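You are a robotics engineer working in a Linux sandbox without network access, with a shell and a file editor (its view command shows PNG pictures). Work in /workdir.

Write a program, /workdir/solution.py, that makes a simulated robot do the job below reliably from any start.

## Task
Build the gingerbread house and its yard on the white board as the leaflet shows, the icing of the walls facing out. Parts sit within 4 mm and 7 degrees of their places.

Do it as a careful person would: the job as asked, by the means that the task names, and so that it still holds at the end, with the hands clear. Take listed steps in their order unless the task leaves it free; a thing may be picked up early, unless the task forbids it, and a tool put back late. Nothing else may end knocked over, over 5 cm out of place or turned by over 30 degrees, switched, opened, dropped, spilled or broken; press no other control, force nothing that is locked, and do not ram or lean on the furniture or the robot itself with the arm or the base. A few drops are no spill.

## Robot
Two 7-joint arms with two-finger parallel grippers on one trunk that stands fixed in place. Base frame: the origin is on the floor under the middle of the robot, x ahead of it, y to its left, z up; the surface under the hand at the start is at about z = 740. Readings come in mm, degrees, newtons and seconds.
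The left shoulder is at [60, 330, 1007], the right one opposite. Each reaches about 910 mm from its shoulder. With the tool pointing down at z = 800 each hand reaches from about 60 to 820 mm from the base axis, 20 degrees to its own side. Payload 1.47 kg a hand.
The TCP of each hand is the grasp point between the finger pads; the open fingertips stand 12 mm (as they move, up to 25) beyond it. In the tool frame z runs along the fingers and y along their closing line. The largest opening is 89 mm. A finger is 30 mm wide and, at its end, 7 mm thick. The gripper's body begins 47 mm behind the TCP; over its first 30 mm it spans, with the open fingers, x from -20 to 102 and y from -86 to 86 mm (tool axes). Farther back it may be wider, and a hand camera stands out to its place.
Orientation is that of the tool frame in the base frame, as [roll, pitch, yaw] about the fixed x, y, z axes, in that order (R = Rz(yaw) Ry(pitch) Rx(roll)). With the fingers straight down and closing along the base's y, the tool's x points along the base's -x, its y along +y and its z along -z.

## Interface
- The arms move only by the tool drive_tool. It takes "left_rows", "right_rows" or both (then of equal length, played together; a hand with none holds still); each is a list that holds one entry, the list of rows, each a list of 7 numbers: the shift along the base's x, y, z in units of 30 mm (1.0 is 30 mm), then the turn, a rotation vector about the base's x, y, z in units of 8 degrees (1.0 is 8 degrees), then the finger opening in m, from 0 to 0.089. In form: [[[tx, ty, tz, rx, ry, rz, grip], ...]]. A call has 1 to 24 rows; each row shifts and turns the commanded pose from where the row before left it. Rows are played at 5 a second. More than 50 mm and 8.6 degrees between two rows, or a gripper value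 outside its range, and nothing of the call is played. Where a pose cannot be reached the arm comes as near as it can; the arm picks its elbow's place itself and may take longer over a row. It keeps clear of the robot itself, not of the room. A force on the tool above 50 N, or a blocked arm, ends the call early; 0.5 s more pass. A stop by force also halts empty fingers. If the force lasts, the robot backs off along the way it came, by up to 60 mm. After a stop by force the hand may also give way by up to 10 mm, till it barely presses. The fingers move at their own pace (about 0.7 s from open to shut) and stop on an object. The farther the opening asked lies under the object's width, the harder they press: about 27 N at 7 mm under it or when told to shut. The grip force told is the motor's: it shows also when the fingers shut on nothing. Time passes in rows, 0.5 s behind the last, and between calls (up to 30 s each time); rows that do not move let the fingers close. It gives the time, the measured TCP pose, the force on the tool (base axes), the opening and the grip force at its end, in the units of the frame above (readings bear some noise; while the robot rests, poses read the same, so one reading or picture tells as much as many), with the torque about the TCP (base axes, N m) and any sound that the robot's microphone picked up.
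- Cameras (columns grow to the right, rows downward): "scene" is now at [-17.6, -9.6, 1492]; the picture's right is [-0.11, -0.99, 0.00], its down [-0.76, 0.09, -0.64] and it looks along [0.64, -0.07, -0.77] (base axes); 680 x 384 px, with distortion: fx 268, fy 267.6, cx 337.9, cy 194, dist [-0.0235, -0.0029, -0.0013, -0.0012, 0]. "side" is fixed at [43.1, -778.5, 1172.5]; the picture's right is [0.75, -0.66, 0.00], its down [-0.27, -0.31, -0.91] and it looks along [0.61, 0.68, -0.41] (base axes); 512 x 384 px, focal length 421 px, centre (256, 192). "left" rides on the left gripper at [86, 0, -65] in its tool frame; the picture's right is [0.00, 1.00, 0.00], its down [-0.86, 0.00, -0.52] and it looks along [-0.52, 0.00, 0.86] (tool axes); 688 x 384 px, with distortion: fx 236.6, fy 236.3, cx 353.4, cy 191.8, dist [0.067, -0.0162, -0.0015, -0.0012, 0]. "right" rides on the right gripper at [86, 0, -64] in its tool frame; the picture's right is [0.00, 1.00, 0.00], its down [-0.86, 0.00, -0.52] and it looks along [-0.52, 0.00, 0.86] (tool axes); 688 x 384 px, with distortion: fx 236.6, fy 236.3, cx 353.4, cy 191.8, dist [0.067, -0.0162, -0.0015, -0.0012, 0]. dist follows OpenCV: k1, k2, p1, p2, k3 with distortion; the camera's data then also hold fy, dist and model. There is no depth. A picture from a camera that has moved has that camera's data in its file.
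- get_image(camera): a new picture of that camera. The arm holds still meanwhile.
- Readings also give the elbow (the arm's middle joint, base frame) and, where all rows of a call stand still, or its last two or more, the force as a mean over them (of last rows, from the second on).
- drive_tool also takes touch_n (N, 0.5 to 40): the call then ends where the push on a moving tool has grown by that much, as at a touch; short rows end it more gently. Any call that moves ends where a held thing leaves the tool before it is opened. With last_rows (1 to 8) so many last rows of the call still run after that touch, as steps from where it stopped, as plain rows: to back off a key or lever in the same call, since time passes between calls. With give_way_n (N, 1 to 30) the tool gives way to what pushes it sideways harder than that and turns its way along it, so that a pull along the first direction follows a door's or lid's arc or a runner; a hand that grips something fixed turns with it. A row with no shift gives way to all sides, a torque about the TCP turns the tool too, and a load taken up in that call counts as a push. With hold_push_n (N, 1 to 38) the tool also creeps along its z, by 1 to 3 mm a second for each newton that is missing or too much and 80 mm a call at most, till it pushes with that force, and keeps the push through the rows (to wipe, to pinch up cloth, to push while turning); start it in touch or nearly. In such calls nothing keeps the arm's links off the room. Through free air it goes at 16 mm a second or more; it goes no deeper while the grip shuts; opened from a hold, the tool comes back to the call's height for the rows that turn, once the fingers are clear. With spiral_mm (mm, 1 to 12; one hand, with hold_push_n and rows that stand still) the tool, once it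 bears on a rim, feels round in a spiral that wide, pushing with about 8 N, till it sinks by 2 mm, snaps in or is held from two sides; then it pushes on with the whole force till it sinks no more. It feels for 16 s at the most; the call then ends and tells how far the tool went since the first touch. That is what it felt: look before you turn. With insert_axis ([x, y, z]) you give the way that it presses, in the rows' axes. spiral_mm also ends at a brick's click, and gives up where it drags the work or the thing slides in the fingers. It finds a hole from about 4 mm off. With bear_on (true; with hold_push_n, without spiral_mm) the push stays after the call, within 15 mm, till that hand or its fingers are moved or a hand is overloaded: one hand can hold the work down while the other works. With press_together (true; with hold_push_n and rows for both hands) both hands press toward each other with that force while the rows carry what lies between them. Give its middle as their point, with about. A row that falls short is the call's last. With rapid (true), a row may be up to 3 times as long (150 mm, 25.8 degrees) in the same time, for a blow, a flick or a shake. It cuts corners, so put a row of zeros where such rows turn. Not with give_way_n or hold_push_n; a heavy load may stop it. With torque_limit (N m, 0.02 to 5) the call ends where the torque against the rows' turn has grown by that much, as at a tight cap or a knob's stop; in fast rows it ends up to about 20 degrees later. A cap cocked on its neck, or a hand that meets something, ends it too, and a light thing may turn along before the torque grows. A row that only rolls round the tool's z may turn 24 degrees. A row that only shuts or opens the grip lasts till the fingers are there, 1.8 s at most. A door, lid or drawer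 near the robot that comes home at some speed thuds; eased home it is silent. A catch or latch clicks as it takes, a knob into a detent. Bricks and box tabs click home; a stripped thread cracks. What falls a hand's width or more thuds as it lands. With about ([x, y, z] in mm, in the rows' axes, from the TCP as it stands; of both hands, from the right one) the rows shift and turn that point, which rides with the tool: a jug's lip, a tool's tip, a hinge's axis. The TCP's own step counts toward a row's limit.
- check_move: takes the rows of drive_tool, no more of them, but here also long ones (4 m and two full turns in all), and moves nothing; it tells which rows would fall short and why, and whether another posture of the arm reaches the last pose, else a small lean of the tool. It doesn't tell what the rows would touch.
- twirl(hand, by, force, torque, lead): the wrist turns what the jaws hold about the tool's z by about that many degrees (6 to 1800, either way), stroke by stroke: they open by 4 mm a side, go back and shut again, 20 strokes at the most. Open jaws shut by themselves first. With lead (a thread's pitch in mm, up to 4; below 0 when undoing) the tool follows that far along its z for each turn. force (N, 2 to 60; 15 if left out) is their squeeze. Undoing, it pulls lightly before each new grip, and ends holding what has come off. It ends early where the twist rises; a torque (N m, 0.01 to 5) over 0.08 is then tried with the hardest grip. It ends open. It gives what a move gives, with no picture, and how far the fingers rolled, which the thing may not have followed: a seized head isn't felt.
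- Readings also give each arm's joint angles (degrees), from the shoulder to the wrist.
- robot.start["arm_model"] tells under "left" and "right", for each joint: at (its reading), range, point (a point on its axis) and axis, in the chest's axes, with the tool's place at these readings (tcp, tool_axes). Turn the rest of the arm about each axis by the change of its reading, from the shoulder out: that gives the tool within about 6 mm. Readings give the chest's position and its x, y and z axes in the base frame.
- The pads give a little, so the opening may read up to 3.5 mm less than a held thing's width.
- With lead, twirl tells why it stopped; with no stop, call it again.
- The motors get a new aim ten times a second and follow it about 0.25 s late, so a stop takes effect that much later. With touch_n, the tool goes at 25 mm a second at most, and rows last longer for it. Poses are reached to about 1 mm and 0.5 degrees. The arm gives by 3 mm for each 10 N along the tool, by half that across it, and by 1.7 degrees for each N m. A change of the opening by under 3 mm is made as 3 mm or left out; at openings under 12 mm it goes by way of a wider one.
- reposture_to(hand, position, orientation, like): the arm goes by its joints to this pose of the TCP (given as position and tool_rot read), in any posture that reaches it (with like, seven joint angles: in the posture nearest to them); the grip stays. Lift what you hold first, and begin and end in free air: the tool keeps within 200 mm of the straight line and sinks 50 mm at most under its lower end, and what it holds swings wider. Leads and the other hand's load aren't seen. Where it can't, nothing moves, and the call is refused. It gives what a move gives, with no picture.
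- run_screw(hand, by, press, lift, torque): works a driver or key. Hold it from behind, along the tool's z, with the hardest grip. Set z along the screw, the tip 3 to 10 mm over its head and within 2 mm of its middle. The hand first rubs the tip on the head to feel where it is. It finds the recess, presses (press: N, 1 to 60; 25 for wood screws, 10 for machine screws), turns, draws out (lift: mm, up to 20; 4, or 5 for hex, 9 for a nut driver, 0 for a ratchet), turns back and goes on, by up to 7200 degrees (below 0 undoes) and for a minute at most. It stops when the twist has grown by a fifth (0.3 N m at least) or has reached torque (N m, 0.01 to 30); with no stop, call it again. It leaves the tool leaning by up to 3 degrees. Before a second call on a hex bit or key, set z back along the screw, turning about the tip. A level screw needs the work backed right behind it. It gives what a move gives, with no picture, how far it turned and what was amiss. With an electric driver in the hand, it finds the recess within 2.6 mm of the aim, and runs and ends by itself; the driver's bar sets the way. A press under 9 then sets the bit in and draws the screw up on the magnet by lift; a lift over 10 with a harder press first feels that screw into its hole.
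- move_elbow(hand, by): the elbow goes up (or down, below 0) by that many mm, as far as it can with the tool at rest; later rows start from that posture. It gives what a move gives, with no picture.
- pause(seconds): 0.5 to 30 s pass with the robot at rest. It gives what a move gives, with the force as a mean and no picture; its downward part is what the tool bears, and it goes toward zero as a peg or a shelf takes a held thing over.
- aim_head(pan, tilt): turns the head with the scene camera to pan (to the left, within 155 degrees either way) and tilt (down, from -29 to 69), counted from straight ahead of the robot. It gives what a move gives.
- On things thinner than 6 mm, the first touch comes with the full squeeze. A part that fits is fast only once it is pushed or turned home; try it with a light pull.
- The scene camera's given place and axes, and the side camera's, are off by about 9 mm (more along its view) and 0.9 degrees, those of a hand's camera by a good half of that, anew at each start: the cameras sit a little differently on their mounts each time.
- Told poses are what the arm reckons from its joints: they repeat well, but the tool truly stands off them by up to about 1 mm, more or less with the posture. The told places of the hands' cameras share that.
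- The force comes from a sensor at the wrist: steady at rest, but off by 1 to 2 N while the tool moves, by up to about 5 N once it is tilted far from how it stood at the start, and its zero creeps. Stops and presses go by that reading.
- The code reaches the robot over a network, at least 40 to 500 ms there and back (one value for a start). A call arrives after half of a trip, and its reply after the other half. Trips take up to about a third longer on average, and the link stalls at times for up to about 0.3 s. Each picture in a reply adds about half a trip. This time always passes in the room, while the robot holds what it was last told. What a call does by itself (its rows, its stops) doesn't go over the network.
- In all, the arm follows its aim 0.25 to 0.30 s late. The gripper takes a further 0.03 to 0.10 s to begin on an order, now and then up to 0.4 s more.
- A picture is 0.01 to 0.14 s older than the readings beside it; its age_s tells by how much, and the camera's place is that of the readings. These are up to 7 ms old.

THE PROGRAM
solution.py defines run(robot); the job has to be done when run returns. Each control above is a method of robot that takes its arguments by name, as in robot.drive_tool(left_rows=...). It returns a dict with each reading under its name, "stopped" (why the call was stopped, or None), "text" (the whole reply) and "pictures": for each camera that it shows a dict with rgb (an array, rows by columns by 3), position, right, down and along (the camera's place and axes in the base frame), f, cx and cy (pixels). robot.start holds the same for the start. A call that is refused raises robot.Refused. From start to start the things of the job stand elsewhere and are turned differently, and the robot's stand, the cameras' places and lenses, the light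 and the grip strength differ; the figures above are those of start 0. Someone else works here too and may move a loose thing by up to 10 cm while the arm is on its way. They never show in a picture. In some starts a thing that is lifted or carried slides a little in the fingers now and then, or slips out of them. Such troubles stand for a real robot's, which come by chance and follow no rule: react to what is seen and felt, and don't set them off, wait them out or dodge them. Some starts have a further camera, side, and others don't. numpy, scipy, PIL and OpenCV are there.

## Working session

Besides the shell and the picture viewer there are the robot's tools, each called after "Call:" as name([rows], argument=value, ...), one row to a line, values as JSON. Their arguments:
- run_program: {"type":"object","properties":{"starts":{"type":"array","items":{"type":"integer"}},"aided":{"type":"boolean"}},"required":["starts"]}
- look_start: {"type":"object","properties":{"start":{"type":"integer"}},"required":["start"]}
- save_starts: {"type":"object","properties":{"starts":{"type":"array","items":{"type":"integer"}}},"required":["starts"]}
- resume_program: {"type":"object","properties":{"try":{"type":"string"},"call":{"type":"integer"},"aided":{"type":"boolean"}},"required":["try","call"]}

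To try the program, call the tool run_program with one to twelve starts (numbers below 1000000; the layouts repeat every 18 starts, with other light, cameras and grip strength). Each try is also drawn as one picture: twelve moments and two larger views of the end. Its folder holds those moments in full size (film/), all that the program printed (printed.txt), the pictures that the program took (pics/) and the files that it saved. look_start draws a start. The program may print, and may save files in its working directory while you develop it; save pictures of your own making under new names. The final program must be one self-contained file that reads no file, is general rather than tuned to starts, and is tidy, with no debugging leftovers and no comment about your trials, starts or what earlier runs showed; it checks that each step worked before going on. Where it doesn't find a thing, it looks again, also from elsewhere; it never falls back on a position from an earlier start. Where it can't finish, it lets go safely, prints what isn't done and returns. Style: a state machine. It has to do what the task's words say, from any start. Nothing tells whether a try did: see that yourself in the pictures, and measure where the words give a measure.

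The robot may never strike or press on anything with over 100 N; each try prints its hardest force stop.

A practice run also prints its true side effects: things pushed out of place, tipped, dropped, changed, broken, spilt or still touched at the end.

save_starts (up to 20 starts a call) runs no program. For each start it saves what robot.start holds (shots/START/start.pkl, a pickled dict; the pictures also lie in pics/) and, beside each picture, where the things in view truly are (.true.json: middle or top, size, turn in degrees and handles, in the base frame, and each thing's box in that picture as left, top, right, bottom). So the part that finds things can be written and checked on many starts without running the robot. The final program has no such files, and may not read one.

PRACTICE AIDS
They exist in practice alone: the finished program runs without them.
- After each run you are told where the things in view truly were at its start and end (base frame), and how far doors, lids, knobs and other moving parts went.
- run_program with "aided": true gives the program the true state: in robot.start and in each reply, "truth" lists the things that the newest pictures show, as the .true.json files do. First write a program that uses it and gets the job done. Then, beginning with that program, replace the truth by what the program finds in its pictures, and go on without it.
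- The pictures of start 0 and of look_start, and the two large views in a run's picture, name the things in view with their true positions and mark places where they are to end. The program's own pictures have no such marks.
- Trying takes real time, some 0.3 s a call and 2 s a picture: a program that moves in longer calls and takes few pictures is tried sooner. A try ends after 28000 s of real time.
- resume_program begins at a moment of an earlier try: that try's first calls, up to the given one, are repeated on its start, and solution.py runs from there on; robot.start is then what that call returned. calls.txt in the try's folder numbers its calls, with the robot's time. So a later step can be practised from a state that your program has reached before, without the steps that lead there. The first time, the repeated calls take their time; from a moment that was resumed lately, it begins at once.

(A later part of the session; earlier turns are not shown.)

```bash
cd /workdir && cat src/70_job.py
```

```text
# ------------------------------------------------------------------ the job

State = enum.Enum('State', 'ORIENT CALIBRATE SURVEY CHOOSE SEEK PLAN DRAG APPROACH GRASP CARRY SHOW RETREAT AIM '
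                           'INSERT GIVE_UP RELEASE CHECK INSPECT FINISH DONE')
# Pan and tilt of the head for another look.
GLANCES = [(0, 50), (28, 48), (-28, 48), (0, 38), (0, 62)]
# Places to look at for a part that isn't found.
SWEEP = [np.array([x, y, TABLE]) for y in (130, -130, 400, -400) for x in (480, 720)]
# Offsets along and across a part to try when it lands on the rim of its seat.
FEELING = [(0, 0), (0, 0), (0, 1.5), (0, -1.5), (2.5, 0), (-2.5, 0), (0, 3), (0, -3),
           (2.5, 1.5), (-2.5, -1.5), (-2.5, 1.5), (2.5, -1.5)]
LOOKOUT = 45.0
AWKWARD = 12.0


class Builder:
    """The state machine. Each state is a method of the same name that returns the next state."""

    def __init__(self, robot):
        self.robot, self.table = robot, Table()
        self.arms = [Arm(robot, side) for side in ('left', 'right')]
        self.eyes = Eyes(self.table)
        self.scene_correction, self.scene_white = np.eye(4), (1, 1, 1)
        self.part = self.job = self.way_back = None
        self.in_doubt = False
        self.early, self.shunned = [], collections.defaultdict(list)
        self.tries, self.stage_tries = collections.Counter(), collections.Counter()

    # ---- helpers

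    def again(self, what, most):
        """Counts a try at something with the present part; tells whether it is still allowed."""
        self.tries[what, self.part] += 1
        return self.tries[what, self.part] <= most

    def other(self, arm):
        return self.arms[arm is self.arms[0]]

    def load_of(self, arm):
        return next((part for part in self.table.parts if part.carrier is arm), None)

    def travel(self, arm, goal):
        """Takes a hand and its load through free air to a goal; the other hand makes way, unless it holds something."""
        other, load = self.other(arm), self.load_of(arm)
        if goal is not arm.home and not self.load_of(other):
            self.park(other)
        obstacles = Obstacles(self.table.bodies(load)).with_hand(other.pose, other.opening)
        for margin, care in ((18, {}), (6, {'stride': 20}), (1.5, {'stride': 5, 'touch_n': 6})):
            route = plan_route(arm, goal, obstacles, load, margin)
            if route:
                return arm.move(*route, **care)
        return False

    def park(self, arm):
        if max(apart(arm.pose, arm.home)) > 15:
            if self.table.board.pose is not None and not self.travel(arm, arm.home):
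                arm.move(arm.within_reach(shift(0, 0, max(0, 960 - arm.pose[2, 3])) @ arm.pose, 20), touch_n=10)
            arm.reposture(arm.home)

    def overview(self):
        for arm in self.arms[::-1]:
            self.park(arm)
        picture = self.robot.get_image(camera='scene')['pictures']['scene']
        return View(picture, told_camera(picture) @ self.scene_correction, self.scene_white)

    def look_at(self, spot, distance, count, arm=None):
        """Pictures of a spot from several sides."""
        arm, views = arm or min(self.arms, key=lambda arm: length(spot - arm.shoulder)), []
        arm.grip = 20.0
        for pose in viewpoints(arm, spot, distance, Obstacles(self.table.bodies())):
            if len(views) < count and self.travel(arm, pose):
                views.append(arm.look())
        return views

    def review(self):
        """Looks from the head whether the board or a rack has been moved; returns the picture."""
        scene = self.overview()
        for carrier in (self.table.board, *self.table.racks):
            before = carrier.pose
            if self.eyes.follow(carrier, [scene], 50) and within(carrier.shape, before, carrier.pose, 14, 4):
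                carrier.put(before)
        return scene

    def find(self, part, views, near=None):
        """Finds a part in the pictures or else in new ones from elsewhere, and makes sure of it from close by."""
        places = SWEEP if near is None else [near] + sorted(SWEEP, key=lambda place: length(place - near))
        for place in places + [None]:
            if self.eyes.spot(part, views, near, 130):
                guess = part.middle
                close = self.look_at(guess, 120, 3)
                part.lose()
                if close and self.eyes.spot(part, close, guess, 25, 0.58):
                    return True
                views = views + close
            if place is not None:
                views, near = self.look_at(place, 150, 8) if place is near else views[-4:] + self.look_at(place, 220, 2), place
        return False

    def picks(self, part, obstacles):
        return {arm: pick_end(arm, part, obstacles, self.shunned[part]) for arm in self.arms if arm is not part.giver}

    def holding(self):
        return self.job.arm.squeeze > 2 and self.job.arm.opening > self.job.width - 4.5

    def tool_at(self, height, along=0.0, across=0.0):
        """The tool's pose that holds the part so high over its seat."""
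        return self.job.seat.pose @ shift(along, across, height) @ self.job.place_turn @ inverse(self.part.local)

    def height(self):
        """How high the part is over its seat."""
        return (self.job.arm.pose - self.tool_at(0))[:3, 3] @ self.job.seat.axis

    @staticmethod
    def withdraw(arm):
        """Opens the jaws and backs off from what they held."""
        arm.set_grip(open_for(arm.job.width))
        arm.move(arm.pose @ shift(0, 0, -arm.job.back), stride=5, touch_n=6)

    def missing(self):
        """The part isn't where it was believed to be; if it has fallen, it may have hit others."""
        self.in_doubt |= self.part.done or bool(self.part.giver)
        self.part.lose()
        return State.SEEK

    def needs_showing(self, view):
        """Follows the part in the fingers. A thin one is seen edge-on there, which can't tell how it has slid."""
        pose = self.eyes.slid_pose(self.part, [view])
        if pose is not None and self.job.width > 10 and pose[2, 3] < self.part.pose[2, 3] + 0.7:
            self.part.put(pose, self.job.arm)
        return pose is not None and self.job.width < 10 and self.stage_tries['show'] < 2

    def follow_seat(self, view, astray=0.0):
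        """Measures what the part goes onto; tells whether that was found."""
        carrier = self.job.seat.carrier
        carrier = carrier and (carrier.carrier or carrier)
        return not carrier or self.eyes.follow(carrier, [view]) or bool(astray) and self.eyes.follow(carrier, [view], astray)

    # ---- getting to know the table

    def orient(self):
        """Finds the board, the racks and the leaflet roughly, from the head."""
        table = self.table
        for thing in (table.board, table.leaflet, *table.racks):
            thing.put(None)
        for glance in [None] + GLANCES:
            if glance:
                self.robot.aim_head(pan=glance[0], tilt=glance[1])
            view = self.overview()
            if table.board.pose is None:
                self.eyes.discover(table.board, view)
            if table.board.pose is not None:
                if self.scene_white == (1, 1, 1):
                    self.scene_white = tuple(white_of(view, table.board.pose))
                    view = self.overview()
                for rack in table.racks:
                    if rack.pose is None:
                        self.eyes.discover(rack, view)
                if table.leaflet.pose is None:
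                    self.eyes.discover_leaflet(view)
            if all(thing.pose is not None for thing in (table.leaflet, *table.racks)):
                break
        if any(rack.pose is None for rack in table.racks):
            return State.FINISH
        self.robot.aim_head(pan=bearing(table.board.middle), tilt=50)
        return State.CALIBRATE

    def calibrate(self):
        """Learns from the board how the cameras really sit."""
        board = self.table.board
        for arm in self.arms:
            arm.forget_calibration()
            views, fits = [], []
            for view in self.look_at(board.pose[:3, 3], 140, 6, arm):
                poses = board.pose @ scatter((14, 14, 10, 0, 0, 2.5), 2500)
                pose = search(BOARD, poses, [view], (9, 9, 9, 0.5, 0.5, 2), tries=3).pose
                found = fit(BOARD, pose, [view], (5, 5, 5, 2, 2, 2), pivot=pose)
                if found.support > 0.8:
                    views.append(view)
                    fits.append(found)
            correction, pose, misfits = calibrate(views, fits) if len(views) > 3 else (None, None, [np.inf])
            if max(misfits) > 7:
                self.park(arm)
                return State.ORIENT if self.again('calibrate', 4) else State.FINISH
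            arm.mount = inverse(pads_offset(views, correction, arm.opening)) @ arm.mount @ correction
            arm.white = np.mean([white_of(view, found.pose) for view, found in zip(views, fits)], 0)
            board.put(pose)
        return State.SURVEY

    def survey(self):
        """Measures the racks, tells the gables and their sides apart, and finds the loose parts."""
        table, scene = self.table, self.overview()
        seen = search(BOARD, table.board.pose @ scatter((14, 14, 5, 0, 0, 1), 2000), [scene], (8, 8, 4, 0.4, 0.4, 1))
        if seen.support > 0.7 and within(BOARD, seen.pose, table.board.pose, 35, 3):
            correction = inverse(scene.pose) @ table.board.pose @ inverse(seen.pose) @ scene.pose
            scene.pose, self.scene_correction = scene.pose @ correction, self.scene_correction @ correction
            self.eyes.discover_leaflet(scene)
        views = []
        for rack in table.racks:
            close = self.look_at(apply(rack.pose, (0, -70, 0)), 210, 3)
            if not close or not self.eyes.follow(rack, close, 14):
                self.overview()
                return State.ORIENT if self.again('survey', 2) else State.FINISH
            views += close
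        self.sort_gables(views)
        loose = [part for part in table.parts if part.seat is None]
        if not all(self.find(part, [scene] + views) for part in loose):
            return State.FINISH
        left, right = [part for part in loose if part.shape is ROOF]
        if left.pose[1, 3] < right.pose[1, 3]:
            left.local, right.local = right.local, left.local
        for part in loose:
            later = Obstacles(table.bodies_at_turn(part))
            if part.shape is not ROOF and not plan_transfer(self.picks(part, later), part.goal, later, AWKWARD):
                self.early.append(part)
        return State.CHOOSE

    def sort_gables(self, views):
        for part in self.table.parts:
            self.eyes.read_icing(part, views)
        door, window = [part for part in self.table.parts if part.shape is GABLE]
        if not self.eyes.door_on(door, views) and not self.eyes.door_on(window, views):
            views = self.look_at(door.carrier.middle, 180, 8)
        if self.eyes.door_on(door, views) < self.eyes.door_on(window, views):
            door.local, door.seat, window.local, window.seat = window.local, window.seat, door.local, door.seat

    # ---- one part after the other

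    def choose(self):
        """Takes the leaflet's next step, once nothing is lost or in doubt and no later part is in the way."""
        lost = [part for part in self.table.parts if part.pose is None]
        waiting = [part for part in self.table.parts if not part.done]
        if lost:
            self.part = lost[0]
            return State.SEEK
        if self.in_doubt and self.again('inspect', 4):
            return State.INSPECT
        for self.part in waiting[1:]:
            if self.table.floor(self.part.middle) == BOARD_TOP and not self.part.at_goal and self.again('clear', 1):
                self.early.append(self.part)
        self.part = next(iter(self.early + waiting), None)
        return State.PLAN if self.part else State.FINISH

    def seek(self):
        """Looks for a lost part, first where it was last seen."""
        part, near = self.part, self.part.last_seen
        if not self.again('seek', 8):
            return State.FINISH
        scene, views = self.review(), self.look_at(near, 190, 3)
        for carrier in (self.table.board, *self.table.racks):
            if views and length(carrier.middle - near) < 250:
                self.eyes.follow(carrier, views, 8)
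        part.just_found = self.find(part, [scene] + views, near)
        return State.CHOOSE if part.just_found else State.FINISH

    def plan(self):
        """Chooses the arm and the grasp: straight to the goal if that goes well, else with a change of grip between."""
        part, obstacles = self.part, Obstacles(self.table.bodies(self.part))
        if not self.again('plan', 20):
            return State.FINISH
        picks = self.picks(part, obstacles)
        job = part not in self.early and plan_transfer(picks, part.goal, obstacles)
        if not job or job.cost > AWKWARD and not part.giver and self.again('relay', 4):
            fallen = part.pose[2, 2] < 0.7
            for planner in (plan_handover, plan_relay) if fallen or part not in self.early else [plan_relay]:
                job = planner(picks, self.arms, part, self.table, job.cost if job else 2 * HOPELESS) or job
        if job:
            self.job = job
            return State.APPROACH
        if part.giver:
            self.job = part.giver.job
            return State.GIVE_UP
        if part in self.early:
            self.early.remove(part)
            return State.CHOOSE
        return State.DRAG if part.seat is None and self.again('drag', 5) else State.FINISH

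    def drag(self):
        """Slides a fallen part that the fingers can't get round into the open, under a fingertip."""
        arm, tool, way = plan_drag(self.arms, self.part, self.table) or (None,) * 3
        if arm:
            arm.grip = 0.0
            if self.travel(arm, shift(25 * Z) @ tool):
                if not arm.move(shift(-5 * Z) @ tool, stride=2, touch_n=2) and arm.stopped:
                    arm.move(shift(way) @ arm.pose, stride=4, hold_push_n=3, touch_n=9)
                arm.move(shift(30 * Z) @ arm.pose, stride=5)
        return self.missing()

    def approach(self):
        """Goes to just before the grasp and makes sure that the part is there."""
        part, job, arm = self.part, self.job, self.job.arm
        arm.grip, planned, seat = open_for(job.width), part.pose, part.seat
        before = planned @ job.pick_turn @ job.grasp @ shift(0, 0, -job.back)
        if not self.travel(arm, before):
            self.shunned[part].append(before)
            self.park(arm)
            return State.PLAN
        view = arm.look()
        if part.giver:
            there = self.eyes.follow_offer(part, [part.giver.look(), view])
        else:
            steady = part.carrier is None or self.eyes.follow(part.carrier, [view])
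            there = steady and convincing(self.eyes.recognise(part, [view], True)) or part.just_found
        if not there or part.seat is not seat:
            return self.missing()
        if not within(part.shape, planned, part.pose, 5, 5):
            return State.PLAN
        part.just_found = False
        return State.GRASP

    def grasp(self):
        """Goes in by touch, shuts the jaws, and frees the part from where it stood or from the other hand."""
        part, job, arm, source, giver = self.part, self.job, self.job.arm, self.part.source(), self.part.giver
        tool = part.pose @ job.pick_turn @ job.grasp
        before = tool @ shift(0, 0, -job.back)
        lying = part.shape in THIN and not giver and abs(part.pose[2, 1]) > 0.8
        if arm.settle(before) and (arm.settle(tool @ shift(0, 0, 1.2 * lying), stride=3, touch_n=4)
                                   or max(apart(arm.pose, tool)) < 2.5):
            miss = step_between(tool, arm.pose)
            arm.set_grip(shut_for(part.shape, job.width))
            if self.holding() and arm.opening < job.width + 2:
                self.way_back = job._replace(seat=source, place_turn=inverse(source.pose) @ part.pose @ job.pick_turn)
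                arm.job, part.carrier, part.seat = job, arm, None
                part.local = inverse(job.grasp @ motion(miss * (1, 0, 1, 0, 1, 0)))
                self.stage_tries.clear()
                if giver:
                    self.way_back = job
                    self.withdraw(giver)
                self.eyes.note_grip(part, arm.look())
                arm.move(shift(source.way_out()) @ arm.pose, stride=5, touch_n=15)
                return State.CARRY
            arm.set_grip(open_for(job.width))
        self.shunned[part].append(tool)
        arm.move(before, stride=5, touch_n=8)
        return State.PLAN if giver else self.missing()

    def carry(self):
        """Takes the part to a lookout over its seat and finds the seat from there."""
        arm = self.job.arm
        if self.holding():
            if self.needs_showing(arm.look()):
                return State.SHOW
            lookout = arm.within_reach(shift(Z * LOOKOUT) @ self.tool_at(self.job.seat.entry + HOVER), LEAST_SPARE + 4)
            if self.job.seat.entry < 0:
                if self.travel(arm, self.tool_at(0)) and self.holding():
                    self.eyes.follow_offer(self.part, [arm.look()])
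                    return State.PLAN
            elif self.travel(arm, lookout) and self.holding() and self.follow_seat(arm.look(), 45):
                return State.AIM
        if not self.holding():
            return self.missing()
        self.stage_tries['carry'] += 1
        return State.RETREAT if self.stage_tries['carry'] < 4 else State.GIVE_UP

    def show(self):
        """Holds the part up to the other hand's camera, which sees from the side how it sits in the fingers."""
        part, arm = self.part, self.job.arm
        other = self.other(arm)
        self.stage_tries['show'] += 1
        lean = np.r_[arm.split(arm.pose)[4:] @ turn(Z * (arm.split(arm.pose)[3] - 180))[:3, :3]]
        if self.travel(arm, tool_pose((390, 70 * arm.sign, 1020), 180, lean)) and self.holding():
            side_on = tool_pose((0, 0, 0), 90 * arm.sign, 55 * arm.sign * X)
            other.grip = 89.0
            if other.move(shift(part.middle - apply(side_on, (10, 0, 170))) @ side_on):
                views = [arm.look(), other.look()]
                pose = self.eyes.slid_pose(part, views)
                if pose is not None:
                    part.put(pose, arm)
                self.eyes.note_grip(part, views[0])
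            other.move(other.home)
        return State.CARRY

    def retreat(self):
        """Takes the arm back with its load, for a fresh posture and a look from the head."""
        if self.travel(self.job.arm, self.job.arm.home):
            self.review()
        return State.CARRY

    def aim(self):
        """Holds the part just over its seat and measures both there."""
        arm, height = self.job.arm, self.job.seat.entry + HOVER
        self.stage_tries['aim'] += 1
        if self.stage_tries['aim'] > len(FEELING) + 8:
            return State.GIVE_UP
        hover = self.tool_at(height)
        route = plan_route(arm, hover, Obstacles(self.table.bodies(self.part)), self.part, 2) or [hover]
        arrived = arm.move(*route, stride=5, touch_n=6)
        if not self.holding():
            return self.missing()
        if not arrived:
            arm.move(shift(Z * 20) @ arm.pose, stride=5, touch_n=15)
            return State.SHOW if self.stage_tries['show'] < 4 else State.CARRY
        view = arm.look()
        if self.needs_showing(view):
            return State.SHOW
        self.follow_seat(view)
        return State.INSERT if max(apart(hover, self.tool_at(height))) < 4 else State.AIM

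    def insert(self):
        """Lowers the part by touch until it bears on the bottom of its seat."""
        part, seat, arm = self.part, self.job.seat, self.job.arm
        offset, touched = FEELING[self.stage_tries['insert']], False
        self.stage_tries['insert'] += 1
        for height in [seat.entry + 4] + [height for height in (33, 16) if height < seat.entry]:
            if not arm.settle(self.tool_at(height, *offset), part.local[:3, 3], stride=3, touch_n=4):
                break
        for force in (3.5, 3.5 if part.shape in GUMDROPS.values() else 7):
            if self.holding() and self.height() > 1.5:
                arm.move(shift(-seat.axis * (self.height() + 6)) @ arm.pose, stride=1.4, touch_n=force)
                touched |= bool(arm.stopped)
        if not self.holding():
            return self.missing()
        if touched and -4.5 < self.height() < min(0.6 * seat.entry or 4.5, 4.5):
            return State.RELEASE
        arm.move(shift(seat.axis * (seat.entry + HOVER - self.height())) @ arm.pose, stride=4, touch_n=15)
        if self.stage_tries['insert'] in (1, 6) and self.job.width < 10:
            return State.SHOW
        return State.AIM if self.stage_tries['insert'] < len(FEELING) else State.GIVE_UP

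    def give_up(self):
        """Takes the part back to where it came from, or else sets it down."""
        part, job, arm = self.part, self.job, self.job.arm
        if job is not self.way_back:
            self.shunned[part].append(self.way_back.seat.pose @ self.way_back.place_turn @ job.grasp)
            self.job, self.in_doubt = self.way_back, True
            self.stage_tries.clear()
            return State.CARRY
        self.let_go(arm)
        return self.missing()

    def let_go(self, arm):
        """Lowers the load until it bears on something, and opens the jaws there."""
        part = self.load_of(arm)
        drop = apply(part.pose, part.shape.edge)[:, 2].min() - TABLE
        arm.move(shift(-Z * (drop + 3)) @ arm.pose, stride=4, touch_n=3)
        part.put(part.pose)
        self.withdraw(arm)

    def release(self):
        part, job = self.part, self.job
        self.table.register(part, job.seat.pose @ job.place_turn)
        self.withdraw(job.arm)
        self.early = [other for other in self.early if other is not part]
        self.in_doubt |= all(other.done for other in self.table.parts)
        return State.CHECK

    def check(self):
        """Looks whether the part stayed where it was put; in doubt also from other sides."""
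        part, arm, seat, pose = self.part, self.job.arm, self.part.seat, self.part.pose
        views = []
        for more in (lambda: [arm.look()], lambda: self.look_at(part.middle, 130, 2, arm)):
            self.table.register(part, pose)
            views += more()
            if part.carrier:
                self.eyes.follow(part.carrier, views)
            if convincing(self.eyes.recognise(part, views)) and part.seat is seat:
                return State.CHOOSE
        return self.missing()

    def inspect(self):
        """Looks over the finished work from several sides; a part that isn't right in its place counts as lost."""
        table, self.in_doubt = self.table, False
        views = self.look_at(apply(table.board.pose, (0, 0, 40)), 170, 3)
        if views and self.eyes.follow(table.board, views, 10):
            for part in [part for part in table.parts if part.done and not table.bears(part)]:
                found = self.eyes.recognise(part, views)
                if not part.done or found.samples > 60 and found.support < 0.35:
                    part.lose()
        return State.CHOOSE

    def finish(self):
        for arm in self.arms:
            if self.load_of(arm):
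                self.let_go(arm)
            self.park(arm)
        return State.DONE


def run(robot):
    builder, state = Builder(robot), State.ORIENT
    while state is not State.DONE:
        try:
            state = getattr(builder, state.name.lower())()
        except robot.Refused as refusal:
            print(f'Refused while in {state.name}: {refusal}')
            state = State.DONE if state is State.FINISH else State.FINISH
    undone = [part.name for part in builder.table.parts if not part.done]
    print('Not in place: ' + ', '.join(undone) if undone else 'The house and its yard are built.')
```

```bash
cd /workdir && cat src/45_table.py src/50_grasps.py
```

```text
# ------------------------------------------------------------------ what is on the table

HOVER = 10.0
SEATED_WITHIN = (3.2, 5.0)
SEATED_SLACK = {CANE: (0.3, 1), **{shape: (0.3, 13) for shape in GUMDROPS.values()}}


def tray(front, back):
    """The tray under a rack, in the rack's frame: its floor and its rims."""
    floor, rim = TRAY_FLOOR - RACK_TOP, TRAY_FLOOR - RACK_TOP + 9
    spans = [((-138, 138), (front, back), (floor - 5, floor))]
    spans += [(x, (front, back), (floor, rim)) for x in ((-138, -132), (132, 138))]
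    spans += [((-132, 132), y, (floor, rim)) for y in ((front, front + 6), (back - 6, back))]
    return Shape([(Colour.TRAY, box(*span)) for span in spans], 4.0)


def box_gap(points, low, high):
    beyond = np.maximum(low - points, points - high)
    return np.linalg.norm(np.maximum(beyond, 0), axis=-1) + np.minimum(beyond.max(-1), 0)


def within(shape, a, b, distance, angle):
    """Whether two poses of a shape put its middle and its axes so near to each other."""
    return all(np.less(apart(a @ shift(shape.middle), b @ shift(shape.middle)), (distance, angle)))


class Thing:
    """Something and where it is believed to be; it rides along with its carrier, if it has one."""

    def __init__(self, name, shape, carrier=None, local=None):
        self.name, self.shape, self.carrier, self.local = name, shape, carrier, local

    @property
    def pose(self):
        under = np.eye(4) if self.carrier is None else self.carrier.pose
        return None if self.local is None or under is None else under @ self.local

    @property
    def middle(self):
        return apply(self.pose, self.shape.middle)

    def put(self, pose, carrier=None):
        self.carrier, self.local = carrier, pose if carrier is None else inverse(carrier.pose) @ pose


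class Seat(Thing):
    """A place for a part of some shape. The part goes in along the seat's z and is guided for the last entry mm.

    rest is the part's pose in the seat's frame.
    """

    def __init__(self, name, shape, carrier, local, entry=0.0, rest=np.eye(4)):
        super().__init__(name, shape, carrier, local)
        self.entry, self.rest = entry, rest

    @property
    def axis(self):
        return self.pose[:3, 2]

    def way_out(self):
        """The shift that frees a part from it."""
        return self.axis * (self.entry + HOVER)


class Part(Thing):
    """A part of the kit. While it is lost its pose is None; just_found holds from a search to the next grasp."""

    def __init__(self, goal, slot=None):
        super().__init__(goal.name, goal.shape, *((slot.carrier, slot.local) if slot else ()))
        self.goal, self.seat = goal, slot
        self.last_seen, self.just_found = None, False

    @property
    def done(self):
        return self.seat is self.goal

    @property
    def giver(self):
        """The arm that holds it, if any."""
        return self.carrier if isinstance(self.carrier, Arm) else None

    @property
    def at_goal(self):
        """Whether it is in its goal, though maybe askew or not fully home."""
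        return length(self.middle - apply(self.goal.pose, self.shape.middle)) < 15

    def source(self):
        """Its seat, or one made for where it lies or is held out."""
        if self.seat or self.at_goal:
            return self.seat or self.goal
        return Seat('its former place', self.shape, None, shift(self.pose[:3, 3]), -HOVER if self.giver else 8.0)

    def lose(self):
        if self.pose is not None:
            self.last_seen = np.r_[self.middle[:2], BOARD_TOP]
        self.carrier = self.local = self.seat = None


class Table:
    """Everything that the robot knows of; the parts are listed in the leaflet's order."""

    def __init__(self):
        self.board, self.leaflet = Thing('board', BOARD), Thing('leaflet', LEAFLET)
        self.racks = [Thing('house rack', HOUSE_RACK), Thing('yard rack', YARD_RACK)]
        self.trays = [Thing('tray', tray(*TRAY_SPANS[rack.shape]), rack, np.eye(4)) for rack in self.racks]
        self.slots = [Seat('a rack', shape, rack, local @ turn(Z * yaw), -local[2, 3])
                      for yaw in (0, 180) for rack in self.racks for shape, local in RACKED[rack.shape]]
        self.parts = []
        for name, shape, place, entry in STEPS:
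            taken = [part.seat for part in self.parts]
            slot = next((slot for slot in self.slots if slot.shape is shape and slot not in taken), None)
            self.parts.append(Part(Seat(name, shape, self.board, place, entry), slot))

    def bodies(self, *without):
        things = [self.board, self.leaflet, *self.racks, *self.trays, *self.parts]
        return [(thing.shape, thing.pose) for thing in things if thing.pose is not None and thing not in without]

    def bodies_at_turn(self, part):
        """The other bodies as they will stand when it is a part's turn."""
        earlier = self.parts[:self.parts.index(part)]
        return self.bodies(part, *earlier) + [(other.shape, other.goal.pose) for other in earlier]

    def load(self, carrier):
        """A carrier with the parts on it as one shape, and the things that make it up."""
        parts = [part for part in self.parts if part.carrier is carrier]
        return assembly((carrier.shape, np.eye(4)), *[(part.shape, part.local) for part in parts]), [carrier, *parts]

    def floor(self, point):
        """The height of the flat top that lies under a point."""
        tops = [(self.board, BOARD_TOP), *((rack, RACK_TOP) for rack in self.racks),
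                *((tray, TRAY_FLOOR) for tray in self.trays)]
        return next((height for thing, height in tops if box_gap(
            apply(inverse(thing.pose), point)[:2], thing.shape.low[:2], thing.shape.high[:2]) < 0), TABLE)

    def free_slots(self, part):
        others = [other.pose for other in self.parts if other is not part and other.pose is not None]
        return [slot for slot in self.slots
                if slot.shape is part.shape and all(apart(slot.pose, pose)[0] > 15 for pose in others)]

    def free_spots(self, part, rest, height=0.0):
        """Seats on the trays, on the board and in front of it where a part has room, turned in this way and so high up."""
        shape = part.shape
        spots = [(tray, (x, tray.shape.low[1] + y, TRAY_FLOOR - RACK_TOP))
                 for y in (55, 100) for x in (0, -70, 70) for tray in self.trays]
        spots += [(self.board, (x, -155, -BOARD_THICKNESS)) for x in (0, -70, 70)]
        if all(other.done for other in self.parts[:self.parts.index(part)]):
            spots += [(self.board, (x, -62, 0)) for x in (0, -40, 40)]
        rest = grounded(shape, rest @ shift(-shape.middle), height)
        seats = [Seat('a free spot', shape, carrier, shift(spot) @ turn(Z * yaw), 0, rest) for carrier, spot in spots
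                 for yaw in range(0, 360 if rest[2, 2] < 1 else 360 // len(SYMMETRIES[shape]), 90)]
        points = np.vstack([apply(pose, body.cloud) for body, pose in self.bodies(part) + self.bodies_at_turn(part)])
        points = {floor: points[points[:, 2] > floor + 2] for floor in {seat.pose[2, 3] for seat in seats}}
        return [seat for seat in seats if shape.distance(apply(inverse(seat.pose @ seat.rest), points[seat.pose[2, 3]])) > 10]

    def register(self, part, pose):
        """Records a part's measured pose; near a seat it is in that seat, near a rest on a flat top it lies flat."""
        shape, middle = part.shape, apply(pose, part.shape.middle)
        for seat, turned in itertools.product([part.goal, *self.free_slots(part)], SYMMETRIES[shape]):
            if within(shape, seat.pose @ turned, pose, *np.add(SEATED_WITHIN, SEATED_SLACK.get(shape, 0))):
                part.seat = seat
                return part.put(pose, seat.carrier)
        for rest in RESTS[shape]:
            up = pose[:3, :3] @ rest[2, :3]
            levelled = about(shift(middle), turn(unit(np.cross(up, Z)) * angle_between(up, Z))) @ pose
            lying = grounded(shape, levelled, self.floor(middle))
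            if within(shape, lying, pose, 4, 6):
                pose = lying
        part.seat = None
        return part.put(pose)

    def admits(self, part, pose):
        """Whether a part would rest on something at a pose, and neither in a flat top nor in another part."""
        obstacles, points = Obstacles(self.bodies(part)), apply(pose, part.shape.cloud)
        shared = [np.isfinite(shape.tree.query(apply(inverse(there), points), distance_upper_bound=3)[0]).mean()
                  for shape, there in self.bodies(part) if shape in RESTS]
        return (max(shared, default=0) < 0.55 and obstacles.load_gap(part.shape, pose) < 7
                and obstacles.above_ground(points.mean(0)) > -1)

    def bears(self, part):
        """Whether a finished part stands over this one."""
        low, high = part.shape.low, part.shape.high + 30 * Z
        return any(box_gap(apply(inverse(part.goal.pose) @ other.pose, other.shape.cloud), low, high).min() < 0
                   for other in self.parts[self.parts.index(part) + 1:] if other.done)


class Obstacles:
    """Distances from the hand, or from what it holds, to the bodies and the table."""

    def __init__(self, bodies):
        self.points = np.vstack([apply(pose, shape.cloud) for shape, pose in bodies]).T.copy()
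        self.slabs = []
        for shape, pose in bodies:
            if shape in (BOARD, HOUSE_RACK, YARD_RACK) or shape.skin_colour[0] == Colour.TRAY:
                top = TRAY_FLOOR - RACK_TOP if shape.skin_colour[0] == Colour.TRAY else 0
                self.slabs.append((inverse(pose), shape.low, np.r_[shape.high[:2], top]))

    def with_hand(self, tool, opening):
        """These obstacles and a hand."""
        more = copy.copy(self)
        more.points = np.hstack([self.points, apply(tool, hand_cloud(round(opening))).T])
        return more

    def above_ground(self, points):
        """The distance of each point from the table and from the flat things on it."""
        gaps = points[..., 2] - TABLE
        for back, low, high in self.slabs:
            gaps = np.minimum(gaps, box_gap(apply(back, points), low, high))
        return gaps

    def points_in(self, pose, middle, half_size):
        """The points that lie in a box, both in the frame of a pose."""
        points = pose[:3, :3].T @ self.points - (pose[:3, 3] @ pose[:3, :3] + middle)[:, None]
        return points[:, (np.abs(points) < np.array(half_size)[:, None]).all(0)].T + middle

    def hand_gap(self, tool, opening):
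        points = self.points_in(tool, (25, 0, -105), (105, 120, 160))
        return min(hand_gap(opening, points), self.above_ground(apply(tool, hand_corners(round(opening)))).min())

    def load_gap(self, shape, pose):
        points = self.points_in(pose, shape.middle, (shape.high - shape.low) / 2 + 25)
        return min(shape.distance(points), self.above_ground(apply(pose, shape.edge)).min())


# ------------------------------------------------------------------ grasps

# How the jaws can close on each part: the direction, the middle along it, the width, and a cost.
# Holds on thin edges are for parts that lie flat, and for when no other will do.
ON_EDGES = 3
FLAT = (Y, 0, 7, 0)
TIERS = [FLAT, (X, 0, 54, 3), (X, 0, 43.4, 3), (X, 0, 31, 3)]
TABS = [(slope, slope[2] * APEX + TAB_FROM_RIDGE, 14.6, 6) for slope in (turn(Y * angle)[:3, 0] for angle in (PITCH, 180 - PITCH))]
HOLDS = {GABLE: [FLAT, (X, 0, 76.4, 3), *TABS], WALL: [FLAT, (X, 0, 80, 5), (Z, 34, 68, 5)],
         FENCE: [FLAT, (X, 0, 60, 5), (Z, 20.5, 41, 5)], LOWER_TREE: TIERS + [(X, 0, 24, 3), (Z, 32, 64, 5)],
         UPPER_TREE: TIERS + [(Z, 34, 68, 5)], CANE: [(Y, 0, 7.8, 0), (X, 0, 7.8, 3), (X, 10, 27.8, 5), (Z, 36.2, 72.4, 9)],
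         CHIMNEY: [(X, 0, 27, 0), (Y, 0, 27, 0), (Z, 22.5, 45, 5)],
         ROOF: [(direction(angle), 0, 17, abs(angle) / 11) for angle in (0, 15, -15, 30, -30)] + [(X, 5.5, 77, 7)],
         **{shape: [(Y, 0, 17.6, 0)] for shape in GUMDROPS.values()}}
JAW_PLAY = 6.0

Grasps = collections.namedtuple('Grasps', 'tool width contact size back cost')


def open_for(width):
    return min(width + 2 * JAW_PLAY, 89.0)


def shut_for(shape, width):
    """Thin parts take the full squeeze; on the others it would be too hard, and gumdrops are soft."""
    return 0.0 if width < 10 else width - 2.6 if shape in GUMDROPS.values() else width - 5


def pad_places(touching, blocking, near, palm):
    """Where the pads can lie on a part, from its samples as depth and side in the hand's directions.

    touching holds the samples that each of the two pads can meet, blocking those in the way of the fingers.
    Yields the fingertips' side and depth, the middle of the contact, and its size.
    """
    low, high = np.vstack(touching).min(0), np.vstack(touching).max(0)
    steps = np.maximum((high - low) / (12, 9), (1.5, 3.5))
    for side in (low[1] + high[1]) / 2 + steps[1] * np.arange(-4, 5):
        deepest = min(blocking[np.abs(blocking[:, 1] - side) < PAD_HALF_WIDTH + 2, 0].min(initial=np.inf) - 2,
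                      near[np.abs(near[:, 1] - side) < 30, 0].min(initial=np.inf) + palm, high[0] + 14)
        for depth in np.arange(deepest, low[0] + 3.5, -steps[0])[:16]:
            patches = [spots[(np.abs(spots - (depth - 19.5, side)) < (18.5, PAD_HALF_WIDTH - 1)).all(1)]
                       for spots in touching]
            if min(map(len, patches)) >= 2:
                yield side, depth, np.vstack(patches).mean(0), min(length(patch.std(0)) for patch in patches)


@functools.lru_cache(None)
def grasps_of(shape):
    """Every way to take a part, in the part's frame; back is how far the hand must go to be clear of it."""
    found = []
    for closing, middle, width, cost in HOLDS[shape]:
        samples, facing = shape.cloud, np.sign(shape.cloud @ closing - middle)
        if cost >= ON_EDGES:
            samples = np.vstack([shape.skin, shape.edge, shape.edge])
            facing = np.vstack([shape.skin_normal, shape.normal_a, shape.normal_b]) @ closing
        beside = samples @ closing - middle
        touching = [samples[(np.abs(sign * beside - width / 2) < 0.7) & (sign * facing > 0.6)] for sign in (-1, 1)]
        blocking = samples[(np.abs(beside) > width / 2 + 0.8) & (np.abs(beside) < open_for(width) / 2 + 9)]
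        tip = max(fingertip(width), fingertip(open_for(width)))
        for angle in range(0, 360, 10):
            approach = apply(turn(closing * angle), Y if closing[2] else -Z)
            axes = np.array([approach, np.cross(closing, approach)])
            for side, depth, contact, size in pad_places([points @ axes.T for points in touching], blocking @ axes.T,
                                                         shape.cloud @ axes.T, tip + 40):
                tool = frame(closing * middle + (depth - tip, side) @ axes, np.c_[axes[1], closing, axes[0]])
                back = max(40, depth - (shape.cloud @ approach).min() + 14)
                found += [(pose, width, closing * middle + contact @ axes, size, back, cost)
                          for pose in (tool, tool @ turn(Z * 180))]
    return Grasps(*map(np.array, zip(*found)))


def weakness(shape, grasps, pose):
    """How insecure each grasp is for a part that stands or lies in this pose."""
    down, lever = -pose[2, :3], shape.skin.mean(0) - grasps.contact
    twist = np.abs((np.cross(lever, down) * grasps.tool[:, :3, 1]).sum(1))
    off_centre = np.abs(((grasps.contact - grasps.tool[:, :3, 3]) * grasps.tool[:, :3, 0]).sum(1))
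    top_heavy = np.maximum(6 - lever @ down, 0)
    return grasps.cost / 2 + (8 + 0.4 * twist) / (grasps.size + 0.5) + top_heavy / 25 + off_centre / 40
```

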